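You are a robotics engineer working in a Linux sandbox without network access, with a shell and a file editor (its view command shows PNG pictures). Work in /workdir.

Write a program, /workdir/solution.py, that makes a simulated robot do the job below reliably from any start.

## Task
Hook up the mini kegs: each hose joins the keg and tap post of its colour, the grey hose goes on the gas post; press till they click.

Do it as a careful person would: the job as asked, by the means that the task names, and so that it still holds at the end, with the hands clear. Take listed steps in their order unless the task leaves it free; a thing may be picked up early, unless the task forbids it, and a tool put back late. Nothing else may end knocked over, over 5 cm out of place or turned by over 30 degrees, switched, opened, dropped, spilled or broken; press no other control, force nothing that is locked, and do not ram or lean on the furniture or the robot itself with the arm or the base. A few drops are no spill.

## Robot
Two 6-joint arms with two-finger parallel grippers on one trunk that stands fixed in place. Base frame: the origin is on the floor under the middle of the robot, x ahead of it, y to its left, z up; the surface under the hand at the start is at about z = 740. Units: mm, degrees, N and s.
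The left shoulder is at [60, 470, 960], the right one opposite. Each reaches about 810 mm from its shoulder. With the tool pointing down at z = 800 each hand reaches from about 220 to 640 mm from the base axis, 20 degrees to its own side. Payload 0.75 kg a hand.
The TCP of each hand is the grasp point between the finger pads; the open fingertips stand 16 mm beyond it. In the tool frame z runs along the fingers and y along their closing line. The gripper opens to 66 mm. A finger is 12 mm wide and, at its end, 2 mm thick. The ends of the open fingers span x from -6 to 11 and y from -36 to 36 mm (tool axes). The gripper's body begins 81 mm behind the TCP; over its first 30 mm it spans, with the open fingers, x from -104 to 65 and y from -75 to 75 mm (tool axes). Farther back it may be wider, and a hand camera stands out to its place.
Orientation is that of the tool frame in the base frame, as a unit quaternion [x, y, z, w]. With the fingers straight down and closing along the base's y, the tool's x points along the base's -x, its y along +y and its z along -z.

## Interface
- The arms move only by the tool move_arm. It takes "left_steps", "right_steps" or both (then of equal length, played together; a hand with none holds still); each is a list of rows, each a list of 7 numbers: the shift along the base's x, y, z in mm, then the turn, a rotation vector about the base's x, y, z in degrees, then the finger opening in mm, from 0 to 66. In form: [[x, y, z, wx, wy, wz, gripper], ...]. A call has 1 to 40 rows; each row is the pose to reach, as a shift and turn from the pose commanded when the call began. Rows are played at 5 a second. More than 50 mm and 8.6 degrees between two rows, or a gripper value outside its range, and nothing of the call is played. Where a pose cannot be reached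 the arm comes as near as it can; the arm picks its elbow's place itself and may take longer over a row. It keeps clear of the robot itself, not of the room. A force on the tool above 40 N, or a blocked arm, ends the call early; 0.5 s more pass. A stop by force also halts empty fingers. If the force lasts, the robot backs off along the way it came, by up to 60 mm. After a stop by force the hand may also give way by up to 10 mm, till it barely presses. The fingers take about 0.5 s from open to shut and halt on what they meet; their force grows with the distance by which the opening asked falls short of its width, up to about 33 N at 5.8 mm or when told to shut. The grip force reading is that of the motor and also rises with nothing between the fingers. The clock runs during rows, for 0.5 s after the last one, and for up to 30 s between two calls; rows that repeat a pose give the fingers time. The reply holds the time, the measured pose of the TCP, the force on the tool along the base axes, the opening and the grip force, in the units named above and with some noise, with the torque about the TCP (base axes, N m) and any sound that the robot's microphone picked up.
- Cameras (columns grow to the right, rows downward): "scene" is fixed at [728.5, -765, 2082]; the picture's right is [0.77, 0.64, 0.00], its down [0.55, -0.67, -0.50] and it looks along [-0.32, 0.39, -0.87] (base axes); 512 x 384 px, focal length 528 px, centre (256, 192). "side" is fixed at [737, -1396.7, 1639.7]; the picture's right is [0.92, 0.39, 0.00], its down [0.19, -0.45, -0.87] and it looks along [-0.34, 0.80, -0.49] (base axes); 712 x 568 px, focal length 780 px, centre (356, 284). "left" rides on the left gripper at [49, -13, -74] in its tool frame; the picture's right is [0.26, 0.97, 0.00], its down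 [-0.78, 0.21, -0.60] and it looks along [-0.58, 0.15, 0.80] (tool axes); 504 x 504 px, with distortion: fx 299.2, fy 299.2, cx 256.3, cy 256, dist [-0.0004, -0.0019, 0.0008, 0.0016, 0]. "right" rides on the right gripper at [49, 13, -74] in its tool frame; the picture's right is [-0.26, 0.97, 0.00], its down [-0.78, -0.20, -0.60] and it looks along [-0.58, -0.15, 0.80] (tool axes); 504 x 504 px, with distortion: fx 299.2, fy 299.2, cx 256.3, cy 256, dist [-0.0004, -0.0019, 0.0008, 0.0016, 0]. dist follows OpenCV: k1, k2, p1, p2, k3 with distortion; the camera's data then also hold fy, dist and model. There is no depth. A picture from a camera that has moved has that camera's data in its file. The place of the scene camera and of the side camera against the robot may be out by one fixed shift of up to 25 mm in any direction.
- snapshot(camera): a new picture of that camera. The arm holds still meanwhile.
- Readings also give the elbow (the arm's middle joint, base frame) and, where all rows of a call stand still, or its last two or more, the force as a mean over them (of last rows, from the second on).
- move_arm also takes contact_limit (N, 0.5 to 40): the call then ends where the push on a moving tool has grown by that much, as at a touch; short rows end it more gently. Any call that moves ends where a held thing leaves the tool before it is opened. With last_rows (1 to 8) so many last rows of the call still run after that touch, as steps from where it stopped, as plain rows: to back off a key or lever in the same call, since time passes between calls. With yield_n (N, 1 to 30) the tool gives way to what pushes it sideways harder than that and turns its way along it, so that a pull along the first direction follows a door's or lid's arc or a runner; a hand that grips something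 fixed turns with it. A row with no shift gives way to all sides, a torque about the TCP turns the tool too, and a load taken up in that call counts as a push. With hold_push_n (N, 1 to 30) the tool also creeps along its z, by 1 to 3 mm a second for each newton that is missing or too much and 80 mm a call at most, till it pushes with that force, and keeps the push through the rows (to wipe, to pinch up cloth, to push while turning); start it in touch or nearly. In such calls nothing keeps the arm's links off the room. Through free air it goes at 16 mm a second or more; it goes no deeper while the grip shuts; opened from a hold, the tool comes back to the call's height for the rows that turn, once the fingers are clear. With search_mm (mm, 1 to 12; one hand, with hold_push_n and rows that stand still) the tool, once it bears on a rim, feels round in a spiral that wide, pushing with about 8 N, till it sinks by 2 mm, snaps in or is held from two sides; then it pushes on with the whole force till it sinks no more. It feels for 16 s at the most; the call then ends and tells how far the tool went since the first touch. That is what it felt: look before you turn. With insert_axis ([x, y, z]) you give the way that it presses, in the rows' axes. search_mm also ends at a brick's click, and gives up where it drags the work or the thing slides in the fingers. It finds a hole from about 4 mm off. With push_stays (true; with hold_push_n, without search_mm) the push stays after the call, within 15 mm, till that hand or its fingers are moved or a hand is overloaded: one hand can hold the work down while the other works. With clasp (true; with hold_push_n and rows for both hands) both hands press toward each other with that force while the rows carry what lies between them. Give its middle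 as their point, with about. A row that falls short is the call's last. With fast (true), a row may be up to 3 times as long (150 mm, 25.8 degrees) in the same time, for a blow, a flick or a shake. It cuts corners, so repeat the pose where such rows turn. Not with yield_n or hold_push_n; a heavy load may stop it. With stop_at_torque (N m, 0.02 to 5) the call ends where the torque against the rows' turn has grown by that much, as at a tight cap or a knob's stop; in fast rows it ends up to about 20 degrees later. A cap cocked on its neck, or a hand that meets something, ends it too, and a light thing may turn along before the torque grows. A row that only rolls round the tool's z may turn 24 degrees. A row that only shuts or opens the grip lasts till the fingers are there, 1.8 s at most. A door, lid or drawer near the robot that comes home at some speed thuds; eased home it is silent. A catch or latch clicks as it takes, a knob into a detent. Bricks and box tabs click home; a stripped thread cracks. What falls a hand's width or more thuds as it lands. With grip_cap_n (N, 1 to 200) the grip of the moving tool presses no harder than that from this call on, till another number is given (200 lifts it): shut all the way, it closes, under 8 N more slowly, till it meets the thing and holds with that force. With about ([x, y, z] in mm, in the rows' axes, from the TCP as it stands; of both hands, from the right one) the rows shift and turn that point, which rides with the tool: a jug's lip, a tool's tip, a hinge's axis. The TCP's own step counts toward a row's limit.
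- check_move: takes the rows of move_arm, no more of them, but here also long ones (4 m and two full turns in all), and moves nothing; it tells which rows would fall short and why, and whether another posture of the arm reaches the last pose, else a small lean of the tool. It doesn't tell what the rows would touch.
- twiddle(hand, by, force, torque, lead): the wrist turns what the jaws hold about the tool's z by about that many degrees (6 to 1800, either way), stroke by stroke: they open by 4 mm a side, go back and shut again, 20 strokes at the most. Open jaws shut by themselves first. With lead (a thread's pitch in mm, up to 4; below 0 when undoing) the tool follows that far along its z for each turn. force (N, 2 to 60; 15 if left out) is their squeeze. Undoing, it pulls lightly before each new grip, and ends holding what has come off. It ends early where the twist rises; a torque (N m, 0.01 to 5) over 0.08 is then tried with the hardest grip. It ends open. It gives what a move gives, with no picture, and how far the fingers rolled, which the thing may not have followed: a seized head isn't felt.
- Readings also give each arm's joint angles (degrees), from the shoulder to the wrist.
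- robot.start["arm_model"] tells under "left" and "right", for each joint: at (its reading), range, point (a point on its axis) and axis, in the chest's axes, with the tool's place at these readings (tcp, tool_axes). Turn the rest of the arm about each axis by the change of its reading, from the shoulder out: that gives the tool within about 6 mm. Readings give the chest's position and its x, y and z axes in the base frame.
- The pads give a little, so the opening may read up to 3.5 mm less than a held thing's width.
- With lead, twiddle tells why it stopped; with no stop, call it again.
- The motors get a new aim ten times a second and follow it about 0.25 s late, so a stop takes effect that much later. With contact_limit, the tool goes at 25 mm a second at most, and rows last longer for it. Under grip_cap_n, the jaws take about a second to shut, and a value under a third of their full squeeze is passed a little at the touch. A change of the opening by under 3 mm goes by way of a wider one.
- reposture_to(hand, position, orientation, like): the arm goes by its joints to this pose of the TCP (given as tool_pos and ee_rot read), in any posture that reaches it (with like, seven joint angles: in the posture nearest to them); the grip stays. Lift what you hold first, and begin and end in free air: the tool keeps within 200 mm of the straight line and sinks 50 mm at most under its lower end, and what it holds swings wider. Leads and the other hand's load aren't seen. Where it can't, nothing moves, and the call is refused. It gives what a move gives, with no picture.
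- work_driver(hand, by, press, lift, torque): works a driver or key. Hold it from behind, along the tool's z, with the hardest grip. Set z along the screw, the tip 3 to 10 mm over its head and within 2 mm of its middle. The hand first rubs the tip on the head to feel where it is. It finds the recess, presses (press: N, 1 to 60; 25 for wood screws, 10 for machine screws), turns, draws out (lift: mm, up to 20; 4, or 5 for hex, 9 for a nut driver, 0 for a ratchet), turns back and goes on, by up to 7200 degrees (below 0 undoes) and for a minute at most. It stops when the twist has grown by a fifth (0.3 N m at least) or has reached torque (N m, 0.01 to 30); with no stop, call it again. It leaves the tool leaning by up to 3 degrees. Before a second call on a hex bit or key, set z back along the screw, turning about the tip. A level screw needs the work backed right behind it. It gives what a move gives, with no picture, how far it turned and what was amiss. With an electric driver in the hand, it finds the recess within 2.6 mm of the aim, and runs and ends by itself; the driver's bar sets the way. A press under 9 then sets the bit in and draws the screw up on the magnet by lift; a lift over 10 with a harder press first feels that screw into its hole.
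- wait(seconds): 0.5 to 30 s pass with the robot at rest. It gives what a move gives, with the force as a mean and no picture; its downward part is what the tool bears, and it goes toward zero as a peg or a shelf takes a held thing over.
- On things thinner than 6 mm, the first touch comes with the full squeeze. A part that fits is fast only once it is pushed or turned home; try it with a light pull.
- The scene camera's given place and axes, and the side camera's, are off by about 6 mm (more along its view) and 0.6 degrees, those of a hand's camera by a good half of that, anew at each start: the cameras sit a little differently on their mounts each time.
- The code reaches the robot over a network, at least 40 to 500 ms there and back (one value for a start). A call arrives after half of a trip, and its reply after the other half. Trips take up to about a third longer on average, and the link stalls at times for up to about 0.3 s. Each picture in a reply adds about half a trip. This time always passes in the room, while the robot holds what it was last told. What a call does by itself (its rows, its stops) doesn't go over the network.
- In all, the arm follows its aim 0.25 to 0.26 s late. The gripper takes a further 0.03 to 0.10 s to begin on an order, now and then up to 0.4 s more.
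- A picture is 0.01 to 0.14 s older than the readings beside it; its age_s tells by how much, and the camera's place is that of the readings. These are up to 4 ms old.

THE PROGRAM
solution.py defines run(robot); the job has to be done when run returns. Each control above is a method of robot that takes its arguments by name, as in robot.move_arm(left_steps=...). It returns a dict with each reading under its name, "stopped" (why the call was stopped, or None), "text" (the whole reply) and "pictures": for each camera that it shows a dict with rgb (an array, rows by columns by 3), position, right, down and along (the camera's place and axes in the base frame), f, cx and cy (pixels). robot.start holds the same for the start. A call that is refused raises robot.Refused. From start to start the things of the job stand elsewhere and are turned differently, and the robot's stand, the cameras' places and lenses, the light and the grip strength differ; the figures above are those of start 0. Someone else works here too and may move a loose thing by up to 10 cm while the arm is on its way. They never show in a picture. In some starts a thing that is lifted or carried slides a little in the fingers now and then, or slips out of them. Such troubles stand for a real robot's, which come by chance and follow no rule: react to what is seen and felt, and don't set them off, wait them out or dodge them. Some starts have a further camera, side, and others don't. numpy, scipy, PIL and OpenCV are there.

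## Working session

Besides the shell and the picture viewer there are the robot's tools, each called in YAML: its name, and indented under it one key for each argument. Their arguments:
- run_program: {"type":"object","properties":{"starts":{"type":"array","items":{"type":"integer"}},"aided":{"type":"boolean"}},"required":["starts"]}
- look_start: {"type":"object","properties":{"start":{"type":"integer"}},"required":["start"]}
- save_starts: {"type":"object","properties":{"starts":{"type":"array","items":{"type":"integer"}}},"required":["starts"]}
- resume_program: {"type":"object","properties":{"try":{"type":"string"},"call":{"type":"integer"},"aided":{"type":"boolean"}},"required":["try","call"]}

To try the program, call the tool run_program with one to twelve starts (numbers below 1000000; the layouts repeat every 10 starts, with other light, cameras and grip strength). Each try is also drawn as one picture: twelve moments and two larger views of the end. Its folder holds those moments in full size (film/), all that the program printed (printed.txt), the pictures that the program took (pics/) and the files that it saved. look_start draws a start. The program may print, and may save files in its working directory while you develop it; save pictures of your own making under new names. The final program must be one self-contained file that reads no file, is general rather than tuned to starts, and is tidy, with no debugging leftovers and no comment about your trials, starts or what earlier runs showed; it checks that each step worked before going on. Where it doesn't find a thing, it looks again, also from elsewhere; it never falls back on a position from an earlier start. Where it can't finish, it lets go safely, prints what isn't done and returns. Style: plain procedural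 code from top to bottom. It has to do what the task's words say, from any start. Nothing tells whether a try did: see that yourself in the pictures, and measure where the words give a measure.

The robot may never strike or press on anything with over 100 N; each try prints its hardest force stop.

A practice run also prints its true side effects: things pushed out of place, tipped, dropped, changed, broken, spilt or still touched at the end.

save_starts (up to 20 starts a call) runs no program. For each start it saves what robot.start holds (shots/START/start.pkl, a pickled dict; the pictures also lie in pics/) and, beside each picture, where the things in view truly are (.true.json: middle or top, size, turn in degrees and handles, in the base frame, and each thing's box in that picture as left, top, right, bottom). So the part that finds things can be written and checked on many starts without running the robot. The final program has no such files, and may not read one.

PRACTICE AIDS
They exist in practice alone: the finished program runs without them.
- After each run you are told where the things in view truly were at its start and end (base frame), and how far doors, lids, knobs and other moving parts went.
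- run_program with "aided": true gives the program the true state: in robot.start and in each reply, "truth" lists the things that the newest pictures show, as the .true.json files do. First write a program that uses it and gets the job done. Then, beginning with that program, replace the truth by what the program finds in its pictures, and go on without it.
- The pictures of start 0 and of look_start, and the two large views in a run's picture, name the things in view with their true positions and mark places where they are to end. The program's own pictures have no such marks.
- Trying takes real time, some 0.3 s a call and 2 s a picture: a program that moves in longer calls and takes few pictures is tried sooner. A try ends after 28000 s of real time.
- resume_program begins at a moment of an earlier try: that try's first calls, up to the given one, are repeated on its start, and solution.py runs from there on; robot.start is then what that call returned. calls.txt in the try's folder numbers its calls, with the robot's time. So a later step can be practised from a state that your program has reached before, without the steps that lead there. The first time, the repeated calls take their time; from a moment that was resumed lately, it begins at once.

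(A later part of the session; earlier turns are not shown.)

```bash
cd /workdir && cat src/p4_plugs.py
```

```text
def part_pattern(part):
    """Where a coloured part of a plug, and the rim around it, show when seen from 0, 10 ... 180 degrees off its axis."""
    u, v = np.meshgrid(*[np.linspace(-1.6, 1.6, 65) * part[2]] * 2, indexing='ij')
    middle, patterns = (part[0] + part[1]) / 2, []
    for angle in np.radians(np.arange(0, 181, 10)):
        label = np.zeros(u.shape)
        for foot, top, radius in (COLLAR, BODY, CAP)[::1 if angle < np.pi / 2 else -1]:
            bulge = np.sqrt(np.maximum(radius ** 2 - v ** 2, 0)) * abs(np.cos(angle))
            label[(np.abs(v) < radius) & (u > (foot - middle) * np.sin(angle) - bulge)
                  & (u < (top - middle) * np.sin(angle) + bulge)] = radius
        own = (label == part[2]).astype(np.float32)
        rim = cv2.dilate(own, disc(17)) * np.isin(label, (0, BODY[2]))
        patterns.append([cv2.resize(layer, (13, 13), interpolation=cv2.INTER_AREA).ravel() for layer in (own, rim)])
    return np.stack([u[2::5, 2::5].ravel(), v[2::5, 2::5].ravel()], 1).astype(np.float32), np.array(patterns)


PATTERNS = {part: part_pattern(part) for part in (COLLAR, CAP)}


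def plug_scores(views, colour, places, axes):
    """How well plugs of a colour at these places and with these axes explain the pictures, up to 1."""
    total, weights = 0.0, 0.0
    for part, (spots, patterns) in PATTERNS.items():
        middles = places + axes * (part[0] + part[1]) / 2
        for view in views:
            sight = view['camera'][0] - middles
            distance = np.linalg.norm(sight, axis=1, keepdims=True)
            sideways = unit(np.cross(sight, axes) + 1e-6)
            steps = np.stack([np.cross(sideways, sight / distance), sideways], 1)
            centre = project(view, middles)[:, None].astype(np.float32)
            pixels = centre + spots @ (project(view, middles[:, None] + steps).astype(np.float32) - centre)
            maps, clear = colour_maps(view)
            angle = np.degrees(np.arccos(np.clip(np.sum(sight / distance * axes, 1), -1, 1)))
            pattern = patterns[np.rint(angle / 10).astype(int)]
            fit = np.einsum('nkp,np->nk', pattern, sample(maps[COLOURS.index(colour)], pixels))
            seen = np.einsum('nkp,np->nk', pattern, sample(clear, pixels))
            weight = np.sqrt(seen[:, 0]) * part[2] * np.minimum(1.5, 280 / distance[:, 0])
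            total = total + weight * (fit[:, 0] / (seen[:, 0] + 0.5) - fit[:, 1] / (seen[:, 1] + 0.5))
            weights = weights + weight
    return total / (weights + 15)


def hunt(score, places, axes, shift, tip):
    """The best of these plug poses, improved by random steps that begin with the size of `shift` and `tip`."""
    dice = np.random.default_rng(0)
    for size in (1.0, 0.7, 0.45, 0.25):
        best = np.argsort(-score(places, axes))[np.arange(96) % 6]
        steps = dice.normal(size=(2, 96, 3)) * size * (np.arange(96) >= 6)[:, None]
        middles = places[best] + 22 * axes[best] + steps[0] * shift
        axes = unit(axes[best] + steps[1] * np.radians(tip))
        places = middles - 22 * axes
    scores = score(places, axes)
    return places[np.argmax(scores)], axes[np.argmax(scores)], scores.max()


def fit_plug(views, colour, place, axis, spread, reach=3.0, barb=None):
    """Fit a plug by its cap and its collar. From near by, its barb is given, and the cap's mirrored foot is left out."""
    def hiders(view, place, axis, part):
        faces_cap = (view['camera'][0] - place - axis * part[1]) @ axis > 0
        solids = [rims(place, axis, BODY, 0.7)] if faces_cap == (part is COLLAR) else []
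        if barb is not None and part is CAP and faces_cap:
            solids.append(rims(place, axis, (BARB_HEIGHT, CAP[0], CAP[2] - 0.2)))
        if barb is not None and part is COLLAR and barb @ (view['camera'][0] - place) > 0:
            solids.append(rims(place + BARB_HEIGHT * axis, barb, (BODY[2], 42, 5.5)))
        return solids

    return fit_outlines(views, colour, place, axis, [CAP, COLLAR], hiders, spread, reach)


def underside(places, axes):
    """The height of the lowest point of plugs."""
    lean = np.linalg.norm(axes[..., :2], axis=-1)
    return places[..., 2] + np.minimum(-COLLAR[2] * lean, BODY[1] * axes[..., 2] - BODY[2] * lean)


def find_barb(views, colour, place, axis):
    """The direction of a plug's barb, a bright and streaky stem at which the hose begins, and how sure it is."""
    first, second = across(axis)
    angles = np.radians(np.arange(0, 360, 4.0))[:, None]
    ways = np.cos(angles) * first + np.sin(angles) * second
    stems = place + axis * BARB_HEIGHT + ways[:, None] * np.array([17, 21, 25, 29, 32, 38, 40])[:, None]
    offsets = np.array([-7, -3.6, -2.4, -1.2, 0, 1.2, 2.4, 3.6, 7])[:, None]
    total, weights = 0.0, 0.2
    for view in views:
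        sight = view['camera'][0] - stems[:, 0]
        pixels = project(view, stems[:, :, None] + unit(np.cross(sight, ways))[:, None, None] * offsets)
        maps, clear = colour_maps(view)
        light = np.log(sample(view['rgb'], pixels[:, :5]) + 10.0)
        white = light.min(3).mean(1)
        cues = [ramp(white[:, 2:7].max(1) - white[:, [0, 8]].max(1), 0, 0.8),
                ramp(np.abs(np.diff(light.mean((1, 3))[:, 1:8], 2)).mean(1), 0, 0.25),
                sample(maps[COLOURS.index(colour)], pixels[:, 5:, 3:6]).mean((1, 2)),
                sample(maps[:3].max(0), pixels[:, :5, 3:6]).mean((1, 2))]
        weight = sample(clear, pixels[..., 4, :]).min(1) * np.minimum(2, 280 / np.linalg.norm(sight, axis=1)) ** 2
        total, weights = total + weight * np.array(cues), weights + weight
    bright, streaky, hose, coloured = total / weights
    scores = (bright + 0.05) * (streaky + 0.05) * (hose + 0.5) * (1.1 - coloured)
    scores *= ramp(stems[:, 4, 2], TABLE - 6, TABLE) + 1e-3
    best = np.argmax(scores)
    return unit((np.maximum(scores - 0.6 * scores[best], 0) * (ways @ ways[best] > 0.9)) @ ways), scores[best]


def middle(plug):
    return plug['place'] + 22 * plug['axis']


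def gap(plug, other):
    return np.linalg.norm(middle(plug) - middle(other))


def plug_near(views, colour, spot, solids):
    """The plug that fits best near a patch of its colour, which may be its cap or its collar."""
    views = [view for view in seeing(views, spot, 480) if clearance(np.linspace(spot, view['camera'][0], 40), solids) > 0]
    views = sorted(views, key=lambda view: np.linalg.norm(view['camera'][0] - spot))[:4]
    if not views:
        return None
    axes = np.array([rot_z(azimuth) @ rot_y(tilt) @ UP for tilt in (3, 22, 45, 70, 92) for azimuth in range(0, 360, 20)] * 2)
    places = spot - axes * np.repeat([44, 6.5], len(axes) // 2)[:, None]
    places[:, 2] += np.maximum(TABLE - underside(places, axes), 0 if spot[2] > TABLE + 50 else -100)

    def score(places, axes):
        height = underside(places, axes) - TABLE
        return plug_scores(views, colour, places, axes) - 0.1 * ramp(height, 6, 25) - 0.4 * ramp(height, -2, -15)

    place, axis, likeness = hunt(score, places, axes, 4.0, 10.0)
    if likeness < 0.2:
        return None
    place, axis, quality = fit_plug(views, colour, place, axis, (5, 5, 5, 12, 12))
    barb, sure = find_barb(views, colour, place, axis)
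    merit = likeness * quality * (0.7 + 0.3 * ramp(sure, 0.03, 0.2)) * ramp(place[0], 200, 240)
    merit *= (0.6 if len(views) < 2 else 1.0) * (1 - 0.3 * ramp(underside(place, axis) - TABLE, 15, 40))
    return dict(colour=colour, place=place, axis=axis, barb=barb, views=views, merit=merit)


def find_plugs(views, wanted, solids, y_range, heights):
    """The loose plugs in some views, at most as many of each colour as `wanted` says."""
    grids = np.array([level_grid((210, 660), y_range, TABLE + height, 2.5) for height in heights])
    spots = np.array([round_spots(level_colours(views, grid), -5, 9, 2.5) * (1 if height < 50 else 0.7)
                      for grid, height in zip(grids, heights)])
    plugs = []
    for colour, count in wanted.items():
        left, found, tries = spots[..., COLOURS.index(colour)], [], 0
        while left.max() > 0.08 and tries < count + 2 + len(heights) and sum(plug['merit'] > 0.35 for plug in found) < count:
            spot = grids[np.unravel_index(np.argmax(left), left.shape)].astype(float)
            left[np.linalg.norm(grids - spot, axis=-1) < 20] = 0
            if clearance(spot[None], solids) < 4:
                continue
            plug, tries = plug_near(views, colour, spot, solids), tries + 1
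            if plug and plug['merit'] > 0.13 and clearance(middle(plug)[None], solids) > 4:
                if all(plug['merit'] > other['merit'] or gap(plug, other) > 30 for other in found):
                    found = [other for other in found if gap(plug, other) > 30] + [plug]
                if plug['merit'] > 0.35:
                    left[np.linalg.norm(grids - middle(plug), axis=-1) < 36] = 0
        plugs += sorted(found, key=lambda plug: -plug['merit'])[:count]
    return plugs


def plug_on(views, colour, post):
    """The plug that fits best on a post; its merit tells whether there is one."""
    place, axis, likeness = hunt(lambda places, axes: plug_scores(views, colour, places, axes),
                                 post + np.arange(0, 12, 2)[:, None] * UP, np.tile(UP, (6, 1)), 2.0, 4.0)
    place, axis, quality = fit_plug(views, colour, place, axis, (3, 3, 4, 5, 5))
    return dict(colour=colour, place=place, axis=axis, barb=find_barb(views, colour, place, axis)[0], views=views, merit=likeness * quality)


def swung(held, place, axis):
    """A held plug at a new place and with a new axis; its barb turns along."""
    barb = turn(np.degrees(np.cross(held['axis'], axis))) @ held['barb']
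    return dict(held, place=place, axis=axis, barb=unit(barb - (barb @ axis) * axis))


def by_collar(held):
    return held['width'] > 2 * BODY[2]


def fit_in_hand(view, held):
    """Where a plug that may have slid, swung or rolled sits between the fingers, in the tool frame; None if not seen."""
    (place, axes), camera = view['tool'], view['camera']
    maps = np.array([cv2.morphologyEx(layer, cv2.MORPH_OPEN, disc(5)) for layer in colour_maps(view)[0]])
    views = [dict(view, maps=maps, camera=(axes.T @ (camera[0] - place), axes.T @ camera[1]))]
    swings = [rot_y(angle) for angle in range(-120, 121, 10) for _ in range(9)]
    slides = np.tile(np.arange(-16, 17, 4), len(swings) // 9)
    places = np.array([PAD + swing @ (held['place'] + slide * held['axis'] - PAD) for swing, slide in zip(swings, slides)])

    def score(places, axes):
        slid = np.linalg.norm(places + axes * ((PAD - held['place']) @ held['axis']) - PAD, axis=1)
        return plug_scores(views, held['colour'], places, axes) + 0.1 * ramp(axes @ held['axis'], 0, 1) - 0.02 * slid

    roll = 3.0 if by_collar(held) else 1.0
    place, axis, _ = hunt(score, places, swings @ held['axis'], np.array([3.5, 0.7 * roll, 3.5]), np.array([6, 2 * roll, 6]))
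    fits = [fit_plug(views, held['colour'], held['place'], held['axis'], (1.5, 1, 1.5, 1.5, 2), 1.5, held['barb']),
            fit_plug(views, held['colour'], place, axis, (5, 2 * roll, 5, 5 * roll, 8), 3.0, swung(held, place, axis)['barb'])]
    places, axes, qualities = map(np.array, zip(*fits))
    best = np.argmax(qualities + score(places, axes) + [0.2, 0])
    needed = 0.35 + 0.25 * ramp(angle_between(axes[best], held['axis']), 5, 12)
    return swung(held, places[best], axes[best]) if qualities[best] > needed else None


# ---------------------------------------------------------------- finding hoses

def hose_maps(view, plugs):
    """How well each pixel fits the middle of a hose of each colour, and whether it is clear of fingers and plugs."""
    maps, clear = colour_maps(view)
    maps, clear = cv2.merge(list(maps)), clear.copy()
    for plug in plugs:
        for part in (COLLAR, BODY, CAP) if project(view, plug['place']).min() > -100 else ():
            cv2.fillConvexPoly(clear, cv2.convexHull(project(view, rims(plug['place'], plug['axis'], part, 0.5)).astype(np.int32)), 0)
    wide = cv2.morphologyEx(cv2.morphologyEx(maps, cv2.MORPH_CLOSE, np.ones((3, 3))), cv2.MORPH_OPEN, disc(19))
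    thin = cv2.dilate(maps * (1 - cv2.dilate(wide, disc(3))) * clear[..., None], disc(3))
    return np.minimum(1.15 * cv2.GaussianBlur(thin, (0, 0), 1.5), 1) * clear[..., None], clear


def hose_scores(views, maps, points):
    """How well the views agree on a hose of each colour at some points; one view alone counts for less."""
    votes, voters = 0.0, 0.0
    for view, (fit, clear) in zip(views, maps):
        pixels = project(view, points.astype(np.float32), [part.astype(np.float32) for part in view['camera']])
        votes, voters = votes + sample(fit, pixels), voters + sample(clear, pixels)
    return (votes + 0.25 * np.maximum(2 - voters, 0)[..., None]) / np.maximum(voters, 2)[..., None]


def barb_end(plug):
    return plug['place'] + BARB_HEIGHT * plug['axis'] + 34 * plug['barb'], plug['barb']


def follow_hose(views, maps, colour, start, solids, length):
    """The points, 6 mm apart, along which a hose most likely runs on from a point and a direction, as far as it shows."""
    dice, paths, ways, totals = np.random.default_rng(0), start[0][None, None], start[1][None], np.zeros((1, 1))
    for count in range(int(length / 6)):
        parents, limber = np.arange(1500) % len(paths), 1.0 if count > 5 else 3.0
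        tips = paths[parents, -1] + 6 * unit(ways[parents] + limber * dice.normal(size=(1500, 3)) * dice.uniform(0.03, 0.5, (1500, 1)))
        tips[:, 2] = np.maximum(tips[:, 2], TABLE + 3)
        steps = unit(tips - paths[parents, -1])
        gain = hose_scores(views, maps, tips)[:, COLOURS.index(colour)] ** 2 - (clearances(tips, solids) < 0)
        gain -= 0.3 + 0.0006 * (tips[:, 2] - TABLE) + (tips[:, 2] - TABLE > np.clip(tips[:, 0] - 150, 110, 245))
        gain -= 3 * (1 - np.sum(steps * ways[parents], 1)) / limber ** 2
        gain -= np.any(np.linalg.norm(paths[parents, :-4] - tips[:, None], axis=2) < 8, axis=1)
        order = np.argsort(-totals[parents, -1] - gain)
        best = order[np.sort(np.unique(np.rint(np.c_[tips / 2.5, steps * 2.5][order]), axis=0, return_index=True)[1])[:300]]
        paths = np.concatenate([paths[parents[best]], tips[best, None]], 1)
        ways, totals = steps[best], np.c_[totals[parents[best]], totals[parents[best], -1] + gain[best]]
        if totals[0, -1] < totals[0].max() - 4:
            break
    return paths[0, :np.argmax(totals[0]) + 1]


def hose_cloud(views, maps, spot, solids):
    """Points on all hoses around a spot."""
    grid = np.array([level_grid((spot[0] - 60, spot[0] + 60), (spot[1] - 60, spot[1] + 60), height, 3.0)
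                     for height in np.arange(max(spot[2] - 36, TABLE - 3), spot[2] + 50, 3.0)])
    scores = hose_scores(views, maps, grid)
    points = grid[2:-2][np.minimum(scores[:-4], scores[4:]).max(-1) > 0.72]
    return points[clearances(points, solids) > 4]


def bearings(plug, points):
    """How far a line of points has gone round a plug from its barb, counted on through whole turns."""
    offsets = points - plug['place']
    return np.degrees(np.unwrap(np.arctan2(offsets @ np.cross(plug['axis'], plug['barb']), offsets @ plug['barb'])))
```

```bash
cd /workdir && head -300 src/p5_plan.py
```

```text
# ---------------------------------------------------------------- keeping clear
# A solid is a box with a rounded rim: its middle, its axes, its half sizes and the radius added around its z.

def rod(foot, axis, length, radius):
    return np.array([*(foot + axis * length / 2), *across(axis)[0], *across(axis)[1], *axis, 0, 0, length / 2, radius])


def block(centre, axes, half):
    return np.array([*centre, *axes.T.ravel(), half[0] - 8, half[1] - 8, half[2], 8])


def clearances(points, solids):
    """The distance of each point from the nearest of some solids; below zero where it lies within one."""
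    axes = solids[:, 3:12].reshape(-1, 3, 3)
    local = np.abs(axes @ points.T - axes @ solids[:, :3, None]) - solids[:, 12:15, None]
    side = np.sqrt(np.maximum(local[:, 0], 0) ** 2 + np.maximum(local[:, 1], 0) ** 2) - solids[:, 15:]
    outside = np.sqrt(np.maximum(side, 0) ** 2 + np.maximum(local[:, 2], 0) ** 2)
    return np.min(outside + np.minimum(np.maximum(side, local[:, 2]), 0), axis=0)


def clearance(points, solids):
    return clearances(points, solids).min()


def row_axes(posts):
    """Level axes of the row of posts: away from the robot, from the taps to the kegs, up."""
    return rot_z(heading(posts['keg', 'blue'] - posts['tap', 'grey']) - 90)


def fixed_solids(posts):
    """Kegs, manifold, posts and gas bottle, placed by the posts, and the robot's own platform."""
    axes = row_axes(posts)
    taps = np.array([place for (kind, _), place in posts.items() if kind == 'tap']) * LEVEL + TABLE * UP
    kegs = np.array([place for (kind, _), place in posts.items() if kind == 'keg']) * LEVEL + TABLE * UP
    length = np.ptp(taps @ axes[:, 1]) / 2 + 42
    bottle = posts['tap', 'grey'] * LEVEL + TABLE * UP + axes @ [47, -116, 0]
    return np.array([block(taps.mean(0) + 35 * UP, axes, (25, length, 35)), rod(bottle, UP, 125, 38), rod(bottle, UP, 215, 24),
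                     block([0, 0, TABLE + 115], np.eye(3), (205, 600, 28))]
                    + [rod(keg, UP, height, radius) for keg in kegs for height, radius in ((118, 56), (135, 46), (166, 33))]
                    + [rod(place - 15 * UP, UP, 15, RING[2]) for place in posts.values()]
                    + [rod(place, UP, NIPPLE[1], NIPPLE[2]) for place in posts.values()])


def plug_solids(plug):
    """A plug's barb with the start of its hose, its collar and its body."""
    return np.array([rod(plug['place'] + BARB_HEIGHT * plug['axis'], plug['barb'], 40, 4),
                     rod(plug['place'], plug['axis'], COLLAR[1], COLLAR[2]), rod(plug['place'], plug['axis'], CAP[1], BODY[2])])


def curtains(work):
    """Solids that fill the room in front of the row in which the hoses of connected plugs hang."""
    front, solids = -row_axes(work['posts'])[:, 0], []
    for colour in COLOURS:
        tops = [plug['place'] + CAP[1] * UP for plug in work['seated'].values() if plug['colour'] == colour]
        for top in np.linspace(tops[0], tops[-1], 5 * len(tops) - 4) if tops else ():
            solids.append(rod(top + 90 * front, -UP, top[2] - TABLE, 75))
    return np.array(solids)


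def box_points(low, high, step=22.0):
    grid = np.stack(np.meshgrid(*[np.linspace(a, b, int((b - a) / step) + 2) for a, b in zip(low, high)]), -1).reshape(-1, 3)
    return grid[np.any((grid == low) | (grid == high), axis=1)]


def finger_points(opening):
    corners = np.array([finger_corners(side, opening, length)[1] for side in (-1, 1) for length in (0, 5, 11, 18, 26, 36, 48, 62, 78)])
    return np.concatenate([corners, (corners + corners[:, [1, 0, 3, 2]])[:, ::2] / 2], 1).reshape(-1, 3)


# The hand behind its fingers: rail, camera, bracket and motor.
HAND = np.concatenate([box_points((-20, -75, -100), (20, 75, -75)), box_points((40, -32, -95), (62, 32, -72)),
                       box_points((-104, -30, -140), (-45, 30, -100), 35), box_points((-40, -30, -200), (25, 30, -110), 45)])
OPENING = 45.0
FINGERS = finger_points(OPENING)


def arm_points(arm, q, pose):
    """Points on the hand behind its fingers and on the underside of the forearm."""
    wrist = pose[0] - arm['tool'] * pose[1][:, 2]
    elbow = arm['shoulder'] + arm['upper'] * (rot_z(arm['sign'] * q[0]) @ rot_y(q[1] + arm['crank']))[:, 2]
    return np.concatenate([pose[0] + HAND @ pose[1].T, np.linspace(wrist, elbow, 10)[:7] - 35 * UP])


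def retreat(pose, distance):
    """The pose from which the fingers come down on a plug, and to which they leave it."""
    return pose[0] + distance * unit(UP - pose[1][:, 2]), pose[1]


def draw_back(pose):
    """The shift that gets flat fingers out from under a hose before they rise."""
    return -90 * ramp(pose[1][2, 2], -0.55, -0.35) * pose[1][:, 2]


def pose_cost(arm, pose, solids):
    """How awkward it is to bring the open fingers to a pose; infinite if out of reach or if anything is in the way."""
    joints, above = joints_for(arm, pose), joints_for(arm, retreat(pose, 60))
    if joints is None or above is None:
        return np.inf
    body, fingers = arm_points(arm, joints, pose), pose[0] + FINGERS @ pose[1].T
    lift = retreat(pose, 1)[0] - pose[0]
    near = solids[np.linalg.norm(solids[:, :2] - pose[0][:2], axis=1) < 330]
    room = min(body[:, 2].min() - TABLE, clearance(np.concatenate([body, body + 55 * lift + draw_back(pose)]), solids))
    tight = clearance(np.concatenate([fingers, fingers + 20 * lift, fingers + 45 * lift]), near) if len(near) else 99
    low = fingers[:, 2].min() - TABLE
    if room < 5 or tight < 1 or low < 0.5:
        return np.inf
    bend = min(joints[2], above[2]) - arm['crank']
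    return (3 * ramp(room, 22, 5) ** 2 + 3 * ramp(tight, 9, 1) ** 2 + ramp(low, 5, 0) + 2 * ramp(bend, 45, 16) ** 2
            + ramp(joints[4], 35, 14) + 0.5 * ramp(abs(joints[5]), 90, 170) + 1.5 * ramp(abs(joints[3]), 35, 150))


# ---------------------------------------------------------------- choosing what to do

# Ways to hold a plug: how far above its mouth, the lean of the fingers against its axis, and what that costs.
HOLDS = [(27, -20, 0.5), (26, 0, 0.0), (27, 15, 0.0), (27, 30, 0.2), (26, 45, 0.5), (25, 58, 1.2),
         (9, 45, 2.0), (8, 55, 2.2), (7, 70, 2.6), (7, 90, 3.0), (7, -90, 3.5), (7, -70, 3.5), (8, -55, 3.5), (9, -45, 3.5)]
SIDE_TILTS = [(0, 0.0), (-12, 0.7), (12, 0.7), (-24, 2.2), (24, 2.2)]
STAND_COST, FETCH_COST = 3.0, 9.0
HOSE_LENGTH, GAS_HOSE_LENGTH = 595.0, 335.0


def is_upright(plug):
    return plug['axis'][2] > 0.8


def grasp_pose(plug, grasp):
    """The tool pose of a grasp, and how the plug then sits in the tool frame."""
    height, lean, azimuth, side = grasp
    first = plug['barb'] if is_upright(plug) else unit(plug['axis'] * plug['axis'][2] - UP)
    frame = np.array([first, np.cross(plug['axis'], first), plug['axis']]).T @ rot_z(azimuth)
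    level = frame @ rot_y(180 - lean)
    axes = turn(frame[:, 0] * side) @ level
    held = dict(colour=plug['colour'], axis=level.T @ plug['axis'], barb=level.T @ plug['barb'], lead=plug['lead'],
                width=2 * (BODY if height > COLLAR[1] else COLLAR)[2])
    held['place'] = PAD - height * held['axis']
    return (plug['place'] + (height + abs(side) / 8) * plug['axis'] - axes @ PAD, axes), held


def failures(work, pose):
    """The cost of trying a grasp where one has failed, all the more in the same way."""
    return sum(2.0 + 2 * (np.trace(pose[1].T @ axes) > 2.8) for place, axes in work['failed'] if np.linalg.norm(pose[0] - place) < 25)


def grasp_cost(work, plug, pose, held):
    """A grasp should leave the barb free, catch no hose, and differ from those that have failed."""
    if pose[1][2, 2] > -0.4:
        return np.inf
    shut = FINGERS - np.sign(FINGERS) * [0, (OPENING - held['width']) / 2, 0]
    coming = FINGERS + 12 * (retreat(pose, 1)[0] - pose[0]) @ pose[1]
    room = clearance(np.concatenate([shut, (shut + FINGERS) / 2, FINGERS, coming]), plug_solids(held)[:1])
    x, y, back = np.abs((plug['cloud'] - pose[0]) @ pose[1] - [3, 0, 19]).T
    level = ((plug['cloud'] - pose[0]) @ pose[1][:, 2] < 19) & (x < 7 + 0.27 * back) & (y > held['width'] / 2 - 2)
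    pinched, pushed = np.sum(level & (y < OPENING / 2 + 1)), np.sum(level & (y < OPENING / 2 + 3 + 0.44 * back))
    cost = 2 * ramp(room, 8, 0) ** 2 + 2 * ramp(pinched, 1, 20) + 0.7 * ramp(pushed, 1, 30) + failures(work, pose)
    return cost if room > 0.5 else np.inf


def spin(arm, pose):
    """The heading of the fingers' closing line, counted on through whole turns of the wrist."""
    q = inverse(arm, pose)
    rough = 90 + arm['sign'] * (q[0] - q[5])
    return rough + wrap(heading(pose[1][:, 1]) - rough)


def hose_winding(work, plug, arm, pose):
    """How an upright plug's hose is wound round it, for a hand that takes it at a pose."""
    anchor = np.mean([plug['hose'][-1], *other_ends(work, plug)], axis=0)
    wound = bearings(plug, np.vstack([plug['hose'], anchor]))[-1]
    return (anchor, heading(anchor - plug['place']), wound + spin(arm, pose)) if is_upright(plug) else None


def winding_cost(held, spot, spun):
    """A hose that gets wound round its plug comes under the mouth."""
    if held['winding'] is None:
        return 0.0
    anchor, bearing, wound = held['winding']
    wound += wrap(heading(anchor - spot) - bearing) - spun
    return 4 * ramp(abs(wound - 0.6 * held['lead']), 80, 200) + 3 * ramp(abs(wound), 150, 220)


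def upright_pose(held, spot, azimuth):
    """The tool pose that stands a held plug on a spot with its barb towards `azimuth`."""
    axes = rot_z(azimuth) @ np.array([held['barb'], np.cross(held['axis'], held['barb']), held['axis']])
    return spot - axes @ held['place'], axes


def obstacles(work, without=None):
    plugs = [plug for plug in [*work['plugs'], *work['seated'].values()] if plug is not without]
    return np.concatenate([work['fixed'], *map(plug_solids, plugs)])


def without_post(solids, post):
    return solids[(np.linalg.norm(solids[:, :2] - post[:2], axis=1) > 8) | (solids[:, 2] < post[2] - 12)]


def barb_cost(work, key, azimuth, lead):
    """A hose should leave its post to the front and keep off the free posts."""
    ends, ahead = work['posts'][key] + np.array([50 * towards(azimuth), 55 * towards(azimuth + lead)]), row_axes(work['posts'])[:, 0]
    free = [place for other, place in work['posts'].items() if other != key and other not in work['seated']]
    return (1.2 * ramp(towards(azimuth + 0.6 * lead) @ ahead, -1, 0.8) ** 1.5
            + sum(2 * ramp(np.linalg.norm((ends - place)[:, :2], axis=1).min(), 55, 25) for place in free))


def best_seat(work, arm, held, key, memo):
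    """The cost of the best way to put a held plug on a post, and the barb's azimuth for it."""
    post, axes = work['posts'][key], upright_pose(held, UP, 0)[1]
    offset, hold = heading(axes[:, 1]), (arm['hand'], *np.round([*held['place'], *held['axis']], 2))
    if hold not in memo:
        solids = without_post(obstacles(work), post)
        poses = {way: upright_pose(held, post, way - offset) for way in range(0, 360, 15)}
        memo[hold] = [(way, cost + 5 * ramp(axes[2, 2], -0.55, 0) + 0.6 * ramp(axes[2, 2], -0.85, -0.7), spin(arm, pose))
                      for way, pose in poses.items() if (cost := pose_cost(arm, pose, solids)) < np.inf]
    return min([(cost + barb_cost(work, key, way - offset, held['lead']) + winding_cost(held, post, spun), way - offset)
                for way, cost, spun in memo[hold]], default=(np.inf, 0))


def post_for(work, plug):
    """The post that a loose plug belongs on: of a hose's two plugs, the one further along the row goes to the keg."""
    free = [key for key in work['posts'] if key[1] == plug['colour'] and key not in work['seated']]
    twins = [other for other in work['plugs'] if other['colour'] == plug['colour'] and other is not plug]
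    if len(free) == 2 and twins:
        return 'keg' if (middle(plug) - middle(twins[0])) @ row_axes(work['posts'])[:, 1] > 0 else 'tap', plug['colour']
    return min(free, key=lambda key: np.linalg.norm(work['posts'][key] - middle(plug)))


def other_ends(work, plug):
    """The middle of the plug at the other end of a plug's hose, in a list that is empty if there is none."""
    return [middle(other) for other in [*work['plugs'], *work['seated'].values()]
            if other['colour'] == plug['colour'] and other is not plug]


def drag_cost(ends, spot):
    """The cost of taking a plug so far that its hose drags the other end along."""
    return sum(4 * ramp(np.linalg.norm(end - spot), 470, 620) for end in ends)


def hose_ends(work, colour, loose):
    """Where the ends of a hose are while only these plugs are still loose."""
    ends = {key: place for key, place in work['posts'].items() if key[1] == colour}
    return ends | {post_for(work, plug): middle(plug) for plug in loose if plug['colour'] == colour}


def covering(work, plug, loose, spot):
    """How surely a plug's hose sweeps or covers a spot when the plug goes to its post, from 0 to 1."""
    key = post_for(work, plug)
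    post, ends = work['posts'][key], hose_ends(work, plug['colour'], loose)
    last = sum(other['colour'] == plug['colour'] for other in loose) == 1
    slack = HOSE_LENGTH - max(np.linalg.norm(end - post) for other, end in ends.items() if other != key) if last else 0
    swept = np.array([post, *ends.values()], np.float32)[:, :2].copy()
    return ramp(cv2.pointPolygonTest(swept, (float(spot[0]), float(spot[1])), True) + 0.2 * slack, -50, 0)


def order_costs(work, loose, memo):
    """For each loose plug, the least that the hoses disturb each other in all if it is the next to be connected."""
    state = tuple(map(id, loose))
    if state not in memo:
        memo[state] = []
        for plug in loose:
            key, others = post_for(work, plug), [other for other in loose if other['colour'] != plug['colour']]
            ends = [end for other, end in hose_ends(work, plug['colour'], loose).items() if other != key]
            hoses = [spot for colour in {other['colour'] for other in others}
                     for spot in np.linspace(*hose_ends(work, colour, loose).values(), 5)[1:4]]
            memo[state].append(sum(3 * covering(work, plug, loose, middle(other)) for other in others)
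                               + sum(0.3 * covering(work, plug, loose, spot) for spot in hoses) + drag_cost(ends, work['posts'][key])
                               + min(order_costs(work, [other for other in loose if other is not plug], memo), default=0))
    return memo[state]


def in_the_way(work, spot):
    """How surely one of the drink hoses will sweep or cover a spot."""
    loose = [plug for plug in work['plugs'] if plug['colour'] != 'grey']
    return max([covering(work, plug, state, spot) for plug in loose for state in (loose, [plug])], default=0)


def nearer_arm(work, spot):
    return min(work['arms'].values(), key=lambda arm: np.linalg.norm(arm['shoulder'] - spot))


def free_spots(work, plug, key):
    """Open places on the table where a plug can be stood for a better grasp, best first, each with its cost."""
    post, axes = work['posts'][key], row_axes(work['posts'])
    spots = (post * LEVEL + TABLE * UP) + level_grid((-190, -120), (-300, 301), 0, 20).reshape(-1, 3) @ axes.T
    others = [other for other in work['plugs'] if other is not plug]
    hoses = sum(level_colours(plug['views'], (spots + 3 * UP + 12 * towards(angle))[None].astype(np.float32))[0].max(1)
                for angle in range(0, 360, 45))
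    costs = [np.linalg.norm(spot - plug['place']) / 200 + np.linalg.norm((spot - post)[:2]) / 300 + drag_cost(other_ends(work, plug), spot)
             + sum(6 * ramp(np.linalg.norm((middle(other) + 15 * other['barb'] - spot)[:2]), 95, 45) for other in others)
             + (6 * in_the_way(work, spot) if plug['colour'] == 'grey' else 0) + 3 * ramp(spot[0], 345, 300)
             + 4 * ramp(np.linalg.norm(spot - nearer_arm(work, post)['shoulder']), 540, 700)
             for spot in spots] + np.minimum(hoses, 1.5)
    return [(costs[k], spots[k]) for k in np.argsort(costs)[[0, 2, 5, 9, 14, 20, 30, 45]]]


def in_room(held, pose):
    """A held plug in the base frame, for a given tool pose."""
    return dict(held, place=pose[0] + pose[1] @ held['place'], axis=pose[1] @ held['axis'], barb=pose[1] @ held['barb'])


def best_stand(work, arm, held, plug, key, spots):
```

```bash
cd /workdir && tail -n +301 src/p5_plan.py; cat dev/ed.py; cat dev/trace.py
```

```text
    """The cost and the tool pose of the best way to put a held plug down: upright if it can be, else lying."""
    solids, best = obstacles(work, plug), (np.inf, None)
    shoulder = nearer_arm(work, work['posts'][key])['shoulder']
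    lean = np.degrees(np.arctan2(-held['axis'][0], -held['axis'][2]))
    for cost, spot in spots:
        inward = heading(unit(shoulder - spot) - 0.5 * row_axes(work['posts'])[:, 0])
        ways = [(extra, upright_pose(held, spot + 2 * UP, inward + change))
                for change, extra in ((0, 0), (-30, 0.3), (30, 0.3), (180, 1), (-60, 1.2), (60, 1.2), (150, 1.4), (210, 1.4))]
        for change in (0, -35, 35, -70, 70):
            axes = leaning(inward + change + 180 * (lean < 0), np.clip(lean - np.copysign(90, lean), -25, 35))
            lying = in_room(held, (np.zeros(3), axes))
            lowest = min(underside(lying['place'], lying['axis']), (FINGERS @ axes.T)[:, 2].min() - 3)
            ways.append((9 + abs(change) / 50, (spot + (2 - lowest) * UP, axes)))
        for extra, pose in ways:
            if cost + extra < best[0] and (total := cost + extra + pose_cost(arm, pose, solids)) < best[0]:
                best = min(best, (total + winding_cost(held, spot, spin(arm, pose)), pose), key=lambda way: way[0])
    return best


def ways_to_take(work, plug, limit):
    """All grasps of a plug that cost less than `limit`, the cheapest first."""
    solids, picks = obstacles(work, plug), []
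    for height, lean, base in HOLDS:
        for side, extra in SIDE_TILTS if is_upright(plug) and height > COLLAR[1] else SIDE_TILTS[:1]:
            for azimuth in range(0, 360, 15) if base + extra < limit else ():
                grasp = (height, lean, azimuth, side)
                pose, held = grasp_pose(plug, grasp)
                own = base + extra + grasp_cost(work, plug, pose, held)
                for arm in work['arms'].values():
                    if own < limit and (cost := own + pose_cost(arm, pose, solids)) < limit:
                        picks.append(dict(cost=cost, arm=arm, grasp=grasp, pose=pose, plug=plug,
                                          held=dict(held, winding=hose_winding(work, plug, arm, pose))))
    return sorted(picks, key=lambda pick: pick['cost'])


def hose_grasps(work, plug):
    """Ways to grip a plug's hose, the cheapest first: the cost, the arm, the pose, and where the plug will then dangle."""
    solids, hose, picks = obstacles(work), plug['hose'], []
    maps = [hose_maps(view, work['plugs']) for view in plug['views']]
    beside = box_points((-2, -22, 0), (8, 22, 14), 6.0)
    for k in range(3, min(len(hose) - 2, 45), 3):
        along, length = unit(hose[k - 2] - hose[k + 2]), plug.get('hidden', 0) + 34 + 6 * k
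        for axes in [leaning(azimuth, lean) for azimuth in range(0, 360, 20) for lean in (-15, 0, 20, 40)]:
            if abs(along @ axes[:, 1]) < 0.3 and abs(along @ axes[:, 2]) < 0.8:
                place = hose[k] - axes @ [3, 0, 5]
                rise = max(0, TABLE + 0.8 - (place + FINGERS @ axes.T)[:, 2].min())
                pose = (place + rise * UP, axes)
                for arm in work['arms'].values():
                    if (cost := pose_cost(arm, pose, solids)) < np.inf:
                        others = np.delete(hose_scores(plug['views'], maps, pose[0] + beside @ axes.T), COLOURS.index(plug['colour']), 1)
                        cost += length / 80 + 2 * ramp(rise, 6, 11) + 3 * ramp(others.max(), 0.6, 0.85) + failures(work, pose)
                        picks.append((cost, arm, pose, 0.6 * min(length, 110) * along * LEVEL - 0.5 * length * UP))
    return sorted(picks, key=lambda pick: pick[0])


def plan_fetch(work, plug, limit):
    """The cheapest job under `limit` that lifts a plug to the open table by its hose; else None."""
    key, best = post_for(work, plug), None
    extra = FETCH_COST + 3 * work['fetched'].count(key)
    picks = hose_grasps(work, plug)[:30:2] if extra < limit else []
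    spots = free_spots(work, plug, key) if picks else []
    for cost, arm, (place, axes), dangle in picks:
        wanted = max(place[2], plug['place'][2] + 40) - 2 * dangle[2] + 60 * ramp(plug['place'][0] - work['posts'][key][0], -70, -20)
        for own, spot in spots:
            last = spot - dangle * [1, 1, 0.6] + 20 * UP
            for top in np.linspace(wanted, max(place[2], last[2]) + 30, 5):
                way = np.linspace(place, last, 3) * LEVEL + top * UP
                total = extra + cost + own / 2 + (wanted - top) / 60
                if total < limit and (total := total + max(pose_cost(arm, (stop, axes), work['fixed']) for stop in [*way, last])) < limit:
                    best, limit = dict(kind='fetch', key=key, plug=plug, arm=arm, pose=(place, axes), cost=total,
                                       top=top, last=last, dangle=dangle), total
    return best


def plan_plug(work, plug, limit, may_seat):
    """The cheapest job under `limit` that takes a plug to its post, or to a better place on the table; else None."""
    key, picks, memo, best = post_for(work, plug), ways_to_take(work, plug, limit), {}, None
    for pick in picks if may_seat else ():
        if pick['cost'] < limit and (cost := pick['cost'] + best_seat(work, pick['arm'], pick['held'], key, memo)[0]) < limit:
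            best, limit = dict(pick, kind='seat', key=key, cost=cost), cost
    extra = STAND_COST + 2 * work['stood'].count(key)
    picks = [pick for pick in picks if pick['cost'] + extra < limit]
    spots = free_spots(work, plug, key) if picks else []
    for pick in picks[:6] + picks[6:60:4]:
        if pick['cost'] + extra < limit:
            cost = pick['cost'] + extra + 0.5 * best_stand(work, pick['arm'], pick['held'], plug, key, spots)[0]
            if cost < limit:
                best, limit = dict(pick, kind='stand', key=key, cost=cost), cost
    return plan_fetch(work, plug, limit) or best


def wedged_hoses(work):
    """Each plug whose hose is caught in another plug, that plug, and the hose's point there: its number, offset and heading."""
    for plug in work['plugs']:
        for other in work['plugs']:
            offsets = plug['hose'] - other['place']
            gaps = np.linalg.norm(offsets[:, :2], axis=1) + 99 * (np.abs(offsets[:, 2] - 28) > 23)
            k = np.argmin(gaps)
            if other['colour'] != plug['colour'] and is_upright(other) and gaps[k] < 11 and k < len(offsets) - 4:
                yield plug, other, k, offsets[k], heading(offsets[k + 4] - offsets[max(k - 4, 0)])


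def untangling_slides(work):
    """Slides over the table that would free a hose which is wedged in the top of another plug: its plug, a shift and a cost."""
    for plug, _, k, offset, along in wedged_hoses(work):
        for angle in (-120, -90, -60, 60, 90, 120) if offset[2] > BARB_HEIGHT and k > 1 else ():
            way, aslant = towards(along + angle), abs(np.sin(np.radians(angle)))
            yield plug, way * (55 + 0.9 * k) / aslant, 3 * (1 - aslant) - 0.1 * offset @ way


def body_grasps(work, plug):
    return [pick for pick in ways_to_take(work, plug, 8) if pick['grasp'][0] > COLLAR[1]][:60]


def plan_slide(work):
    """The cheapest job that frees a wedged hose; None if there is none, or no way to do it."""
    best, limit, picks = None, 14.0, {}
    for plug, change, cost in untangling_slides(work):
        key, solids = post_for(work, plug), obstacles(work, plug)
        shape = np.vstack([rims(plug['place'], plug['axis'], COLLAR)[::5], rims(plug['place'], plug['axis'], BODY)[::5], plug['hose'][:1]])
        cost += sum(2 * ramp(clearance(shape + share * change, solids), 10, -8) for share in (0.35, 0.7, 1.0))
        cost += 6 * ramp(plug['place'][0] + change[0], 300, 250) + 5 * work['slid'].count(key)
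        if cost < limit and id(plug) not in picks:
            picks[id(plug)] = body_grasps(work, plug)
        for pick in picks.get(id(plug), ()):
            goal = (pick['pose'][0] + change + 3 * UP, pick['pose'][1])
            if cost + pick['cost'] < limit and (total := cost + pick['cost'] + pose_cost(pick['arm'], goal, solids)) < limit:
                best, limit = dict(pick, kind='slide', key=key, cost=total, change=change), total
    return best


def cost_after(work, pick, change, angle):
    """The cost of the pose to which a shift and a twist about the vertical take a grasp, if the wrist can turn that far."""
    arm, pose = pick['arm'], (pick['pose'][0] + change, rot_z(angle) @ pick['pose'][1])
    cost = pose_cost(arm, pose, work['fixed'])
    return cost if cost < np.inf and abs(spin(arm, pose) - spin(arm, pick['pose']) - angle) < 90 else np.inf


def plan_wrench(work):
    """A job for both hands that frees a hose which is wedged in the side of another plug; None if there is none."""
    for plug, other, _, offset, _ in wedged_hoses(work):
        twins = [twin for twin in work['plugs'] if twin['colour'] == plug['colour'] and twin is not plug]
        if offset[2] > BARB_HEIGHT or not twins or len(work['wrenched']) > 3:
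            continue
        way = unit((middle(twins[0]) - middle(other)) * LEVEL)
        holders = [(pick['cost'] + cost_after(work, pick, 45 * way + 8 * UP, angle) + (abs(angle) < 160), pick, angle)
                   for pick in body_grasps(work, other) for angle in (160, -160, 100, -100)]
        cost, holder, angle = min(holders, key=lambda entry: entry[0], default=(np.inf, None, 0))
        anchors = [(pick['cost'] + cost_after(work, pick, 200 * way + 65 * UP, 0), pick)
                   for pick in body_grasps(work, twins[0]) if holder and pick['arm'] is not holder['arm']]
        extra, anchor = min(anchors, key=lambda entry: entry[0], default=(np.inf, None))
        if cost + extra < np.inf:
            return dict(holder, kind='wrench', key=post_for(work, other), cost=cost + extra, way=way, angle=angle, caught=plug,
                        anchor=dict(anchor, kind='stand', key=post_for(work, twins[0])))
    return None


def choose_job(work):
    """What to do next: the plug whose hose disturbs the others least, as far as it is easy to get at."""
    drinks = [plug for plug in work['plugs'] if plug['colour'] != 'grey']
    costs, queue = order_costs(work, drinks, {}), []
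    for cost, plug in zip(costs, drinks):
        rank = 2 * (cost - min(costs)) + 3 * work['refused'].count(post_for(work, plug)) - 6 * (not is_upright(plug))
        queue.append((rank, plug, True))
    for plug in work['plugs']:
        if plug['colour'] == 'grey':
            # The gas is connected last, but its plug may have to be set aside early.
            queue.append((42.0, plug, True))
            if in_the_way(work, middle(plug)) > 0.6 or any(gap(plug, other) < 60 for other in drinks):
                queue.append((-7.0, plug, False))
    best, limit = None, 82.0
    for rank, plug, may_seat in sorted(queue, key=lambda entry: entry[0]):
        job = plan_plug(work, plug, limit - rank, may_seat) if rank < limit else None
        if job:
            best, limit = job, rank + job['cost']
    return best
def sub(f,*pairs):
    f='/workdir/'+f; s=open(f).read()
    for a,b in pairs:
        assert a in s,(f,a)
        s=s.replace(a,b)
    open(f,'w').write(s)
def swap(f,first,last,new):
    f='/workdir/'+f; s=open(f).read(); a=s.index(first); b=s.index(last,a+1) if last else len(s)
    open(f,'w').write(s[:a]+new+s[b:])


# ---- development trace
import time as _time, pickle as _pickle
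np.set_printoptions(precision=1, suppress=True, linewidth=220)
CAP_S = 2600; _LOG = open('dbg.txt', 'w'); _S = dict(clock=0, pic=0, t0=_time.time(), views=[])
def _log(*a): print('%4.0f' % _S['clock'], *a, file=_LOG, flush=True)
def _pl(p): return '%s%s t%.0f b%.0f m%.2f' % (p['colour'][0:3], np.round(middle(p)).astype(int), angle_between(p['axis'], UP), heading(p['barb']), p.get('merit', 0))
def _hd(h): return None if h is None else 'pad%s lean%.0f roll%.1f' % (np.array([np.cross(h['axis'], PAD - h['place'])[1], h['place'][1], (PAD - h['place']) @ h['axis']]), np.degrees(np.arctan2(-h['axis'][0], -h['axis'][2])), np.degrees(h['axis'][1]))
def _wrap(name, after):
    inner = globals()[name]
    def outer(*a, **k):
        t = _time.process_time(); r = inner(*a, **k); after(r, _time.process_time() - t, *a, **k); return r
    globals()[name] = outer
def _play(r, t, robot, arms, paths, **k):
    _S['clock'] = r['clock']
    if r['clock'] > CAP_S: raise RuntimeError('dev clock cap')
    if r['stopped'] or r.get('heard', 'snap') != 'snap': _log('    !', list(paths), str(r['stopped']).replace('the force on the tool passed its limit at', '').replace('stopped in ', '').replace('; the commanded pose is now the measured one', '').split('(the read')[0], r.get('heard'), 'TEXT' * ('snap' in r['text'] or 'click' in r['text']), *['%s %s' % (tool_pose(arms[h])[0], arms[h]['opening']) for h in paths])
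    if r['stopped'] or 'thud' in str(r.get('heard')) or 'pop' in str(r.get('heard')):
        cv2.imwrite('stop%d.jpg' % _S['clock'], robot.snapshot(camera='scene')['pictures']['scene']['rgb'][..., ::-1]) if _S.get('scene', 1) else 0
    if _S.get('press'):
        a, p, post = _S['press']; near = [x for x in r.get('truth') or [] if 'plug' in x['name'] and np.linalg.norm(x['centre'] - post - 25 * UP) < 45]
        _S['trace'].append('%.0f/%.0fN%s%s' % ((tool_pose(a)[0] - p[0])[2], a['force'][2], '<%.0f,t%.0f>' % (near[0]['centre'][2] - (941 if post[2] > 870 else 845), near[0]['tilt']) + ('(%.0f,%.0f)' % tuple((tool_pose(a)[0] - p[0])[:2]) if _S.get('cap') is not None else '') if near else '', '*' * (r.get('heard') == 'snap')))
_wrap('play', _play)
def _look(r, t, robot, arm):
    _S['views'].append({k: v for k, v in r.items()}); r['n'] = _S['views'][-1]['n'] = _S['pic']; _S['pic'] += 1
    _S['views'][-1]['truth'] = _S.get('truth'); _S['views'][-1]['clock'] = _S['clock']
    _S['views'][-1]['rgb'] = cv2.imencode('.jpg', r['rgb'], [1, 96])[1]
_wrap('look', _look)
def _ready(r, t, robot):
    _S['work'] = r
    if r:
        for v in _S['views']: place_view(r['arms'][v['hand']], v)
        _log('ready %.0fs' % t, {k[0][0] + k[1][0]: np.round(p).astype(int).tolist() for k, p in r['posts'].items()})
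_wrap('get_ready', _ready)
_wrap('take_stock', lambda r, t, work, views, *a, **k: _log(' stock %.1fs' % t, [v['n'] for v in views][-3:], '; '.join(_pl(p) for p in work['plugs'] if p['views'] and any(p['views'][0] is v for v in views)), '| all', len(work['plugs'])))
_wrap('trace_hoses', lambda r, t, work, views, plugs: _log('  hoses', *['%s n%d lead%.0f w%.0f c%d;' % (p['colour'][:3], len(p['hose']), p['lead'], bearings(p, p['hose'])[-1], len(p['cloud'])) for p in plugs]))
def _job(r, t, work):
    if r and r['plug']['fresh']: _log('JOB %.1fs' % t, r['kind'].upper(), *r['key'], r['arm']['hand'], r.get('grasp') or (r['pose'][0], r['top'], r['last']), '%.1f' % r['cost'], _pl(r['plug']), r.get('change', ''), r.get('angle', ''), r['anchor']['grasp'] if 'anchor' in r else '')
_wrap('choose_job', lambda r, t, work: _job(r, t, work) if r or not work['plugs'] else _log('JOB None', [_pl(p) for p in work['plugs']]))
_wrap('plan_slide', _job); _wrap('plan_wrench', _job)
_tug, _shift = tug, shift
def tug(work, holder, arm, way, angle):
    global shift
    f = []
    def shift(*a): r = _shift(*a); f.append(int(-arm['force'] @ way)); return r
    r = _tug(work, holder, arm, way, angle); shift = _shift; _log('  TUG', r, f, [a['opening'] for a in work['arms'].values()]); return r
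_wrap('fetch', lambda r, t, work, j: _log(' FETCHED', j['key'], j['arm']['hand'], '%.1f' % j['cost'], 'hidden', j['plug'].get('hidden'), 'at', j['pose'][0], 'lean %.0f' % angle_between(j['pose'][1][:, 2], -UP), 'top %.0f' % j['top'], j['last'], j['dangle']))
_wrap('draw_hose', lambda r, t, work, arm, place: _log('  draw', place, 'off', tool_pose(arm)[0] - place, arm['opening'], arm['force']))
_wrap('travel', lambda r, t, work, arm, goal, *a, **k: None if r else _log('  travel FAILED', goal[0], tool_pose(arm)[0]))
_wrap('settle', lambda r, t, work, arm, goal, within, tries: _log('  settle off', goal[0] - tool_pose(arm)[0], within) if r > min(np.hypot(*within) + .5, 12) else None)
_wrap('fit_plug', lambda r, t, views, c, place, axis, spread, *a: _log('  refit #%d' % views[0]['n'], r[0] - place, 'q%.2f' % r[2]) if spread[0] == 9 else None)
_wrap('fit_plug', lambda r, t, *a: _S.update(q=_S.get('q', [0])[-1:] + [r[2]]))
_wrap('set_grip', lambda r, t, work, arm, o: _log('  grip %.1f' % arm['opening']) if o == 0 and _S.get('cap') is None else None)
_wrap('take', lambda r, t, *a: r or _log('  take FAILED'))
def _hand(r, t, view, held):
    _log('  hand #%d open%.1f' % (view['n'], view['opening']), _hd(r), 'q%.2f %.2f' % tuple(_S['q'][-2:])); _S['views'][view['n']].update(prior=held, fit=r)
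_wrap('fit_in_hand', _hand)
_wrap('fit_post', lambda r, t, views, c, place, *a: _log('  post', r[0] - place, 'q%.2f' % r[1]) if a else None)
_wrap('leave', lambda r, t, work, arm, *a: _log('  LEFT' if arm['grip'] else '  LOST', _pl(work['plugs'][-1])))
_wrap('shed_hose', lambda r, t, work, arm: _log('SHED', arm['hand']))
_wrap('back_out', lambda r, t, work, arm, path: _log('  BACKED', arm['hand'], tool_pose(arm)[0], 'stops %.1f' % arm['stops']))
_wrap('search', lambda r, t, *a: _log('SEARCHED'))
_wrap('plug_on', lambda r, t, views, c, post: r['merit'] > .1 and _log(' on', c, post.astype(int), [v['n'] for v in views], r and '%s t%.0f m%.2f' % (r['place'] - post, angle_between(r['axis'], UP), r['merit'])))
_press_cap = press_cap
def press_cap(work, plug, rise):
    _S['cap'], _S['trace'] = plug['place'], []
    r = _press_cap(work, plug, rise); _S['cap'] = None
    _log('  CAP', r, '%.0f' % rise, ' '.join(_S['trace'])); return r
_push = push
def push(work, arm, point, sag, force):
    if _S.get('cap') is not None: _S['press'] = (arm, (point - tool_pose(arm)[1] @ [3.2 - 5 * np.sign(tool_pose(arm)[1][2, 0]), 0, 16], 0), _S['cap'])
    r = _push(work, arm, point, sag, force)
    if _S.get('cap') is not None:
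        if not force.any(): _S['trace'].append('%s %s|' % (arm['hand'][0], (tool_pose(arm)[0] - _S['press'][1][0])[:2]))
        _S['press'] = None
    return r
_press = press
def press(work, arm, pose, *a):
    _S['press'], _S['trace'] = (arm, pose, a[0]), []
    r = _press(work, arm, pose, *a); _S['press'] = None
    _log('  PRESS', 'ok' if arm['clicked'] else 'ON' if r else 'MISS', 'b%.0f' % heading(_S['barb'](pose)), ' '.join(_S['trace'][(3 if arm['clicked'] else 1):]), (tool_pose(arm)[0] - pose[0])[:2], 'n%d' % len(_S['trace'])); return r
_wrap('upright_pose', lambda r, t, held, *a: _S.update(barb=lambda pose: pose[1] @ held['barb']))
class _Proxy:
    def __init__(s, r): s.r = r
    def __getattr__(s, n): return getattr(s.r, n)
    def snapshot(s, **k):
        r = s.r.snapshot(**k); _S['truth'] = r.get('truth')
        if r.get('heard'): _log('    ! snapshot heard', r['heard'])
        return r
_run = run
def run(robot):
    capped = False
    try: _run(_Proxy(robot))
    except RuntimeError as e:
        if 'dev clock cap' not in str(e): raise
        capped = True
    finally:
        w = _S.get('work') or {}
        _log('END real %.0fs pics %d seated %d' % (_time.time() - _S['t0'], _S['pic'], len(w.get('seated', []))))
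        _pickle.dump((w.get('arms'), w.get('posts'), _S['views']), open('views.pkl', 'wb'))

    if capped: raise RuntimeError('cap')
```

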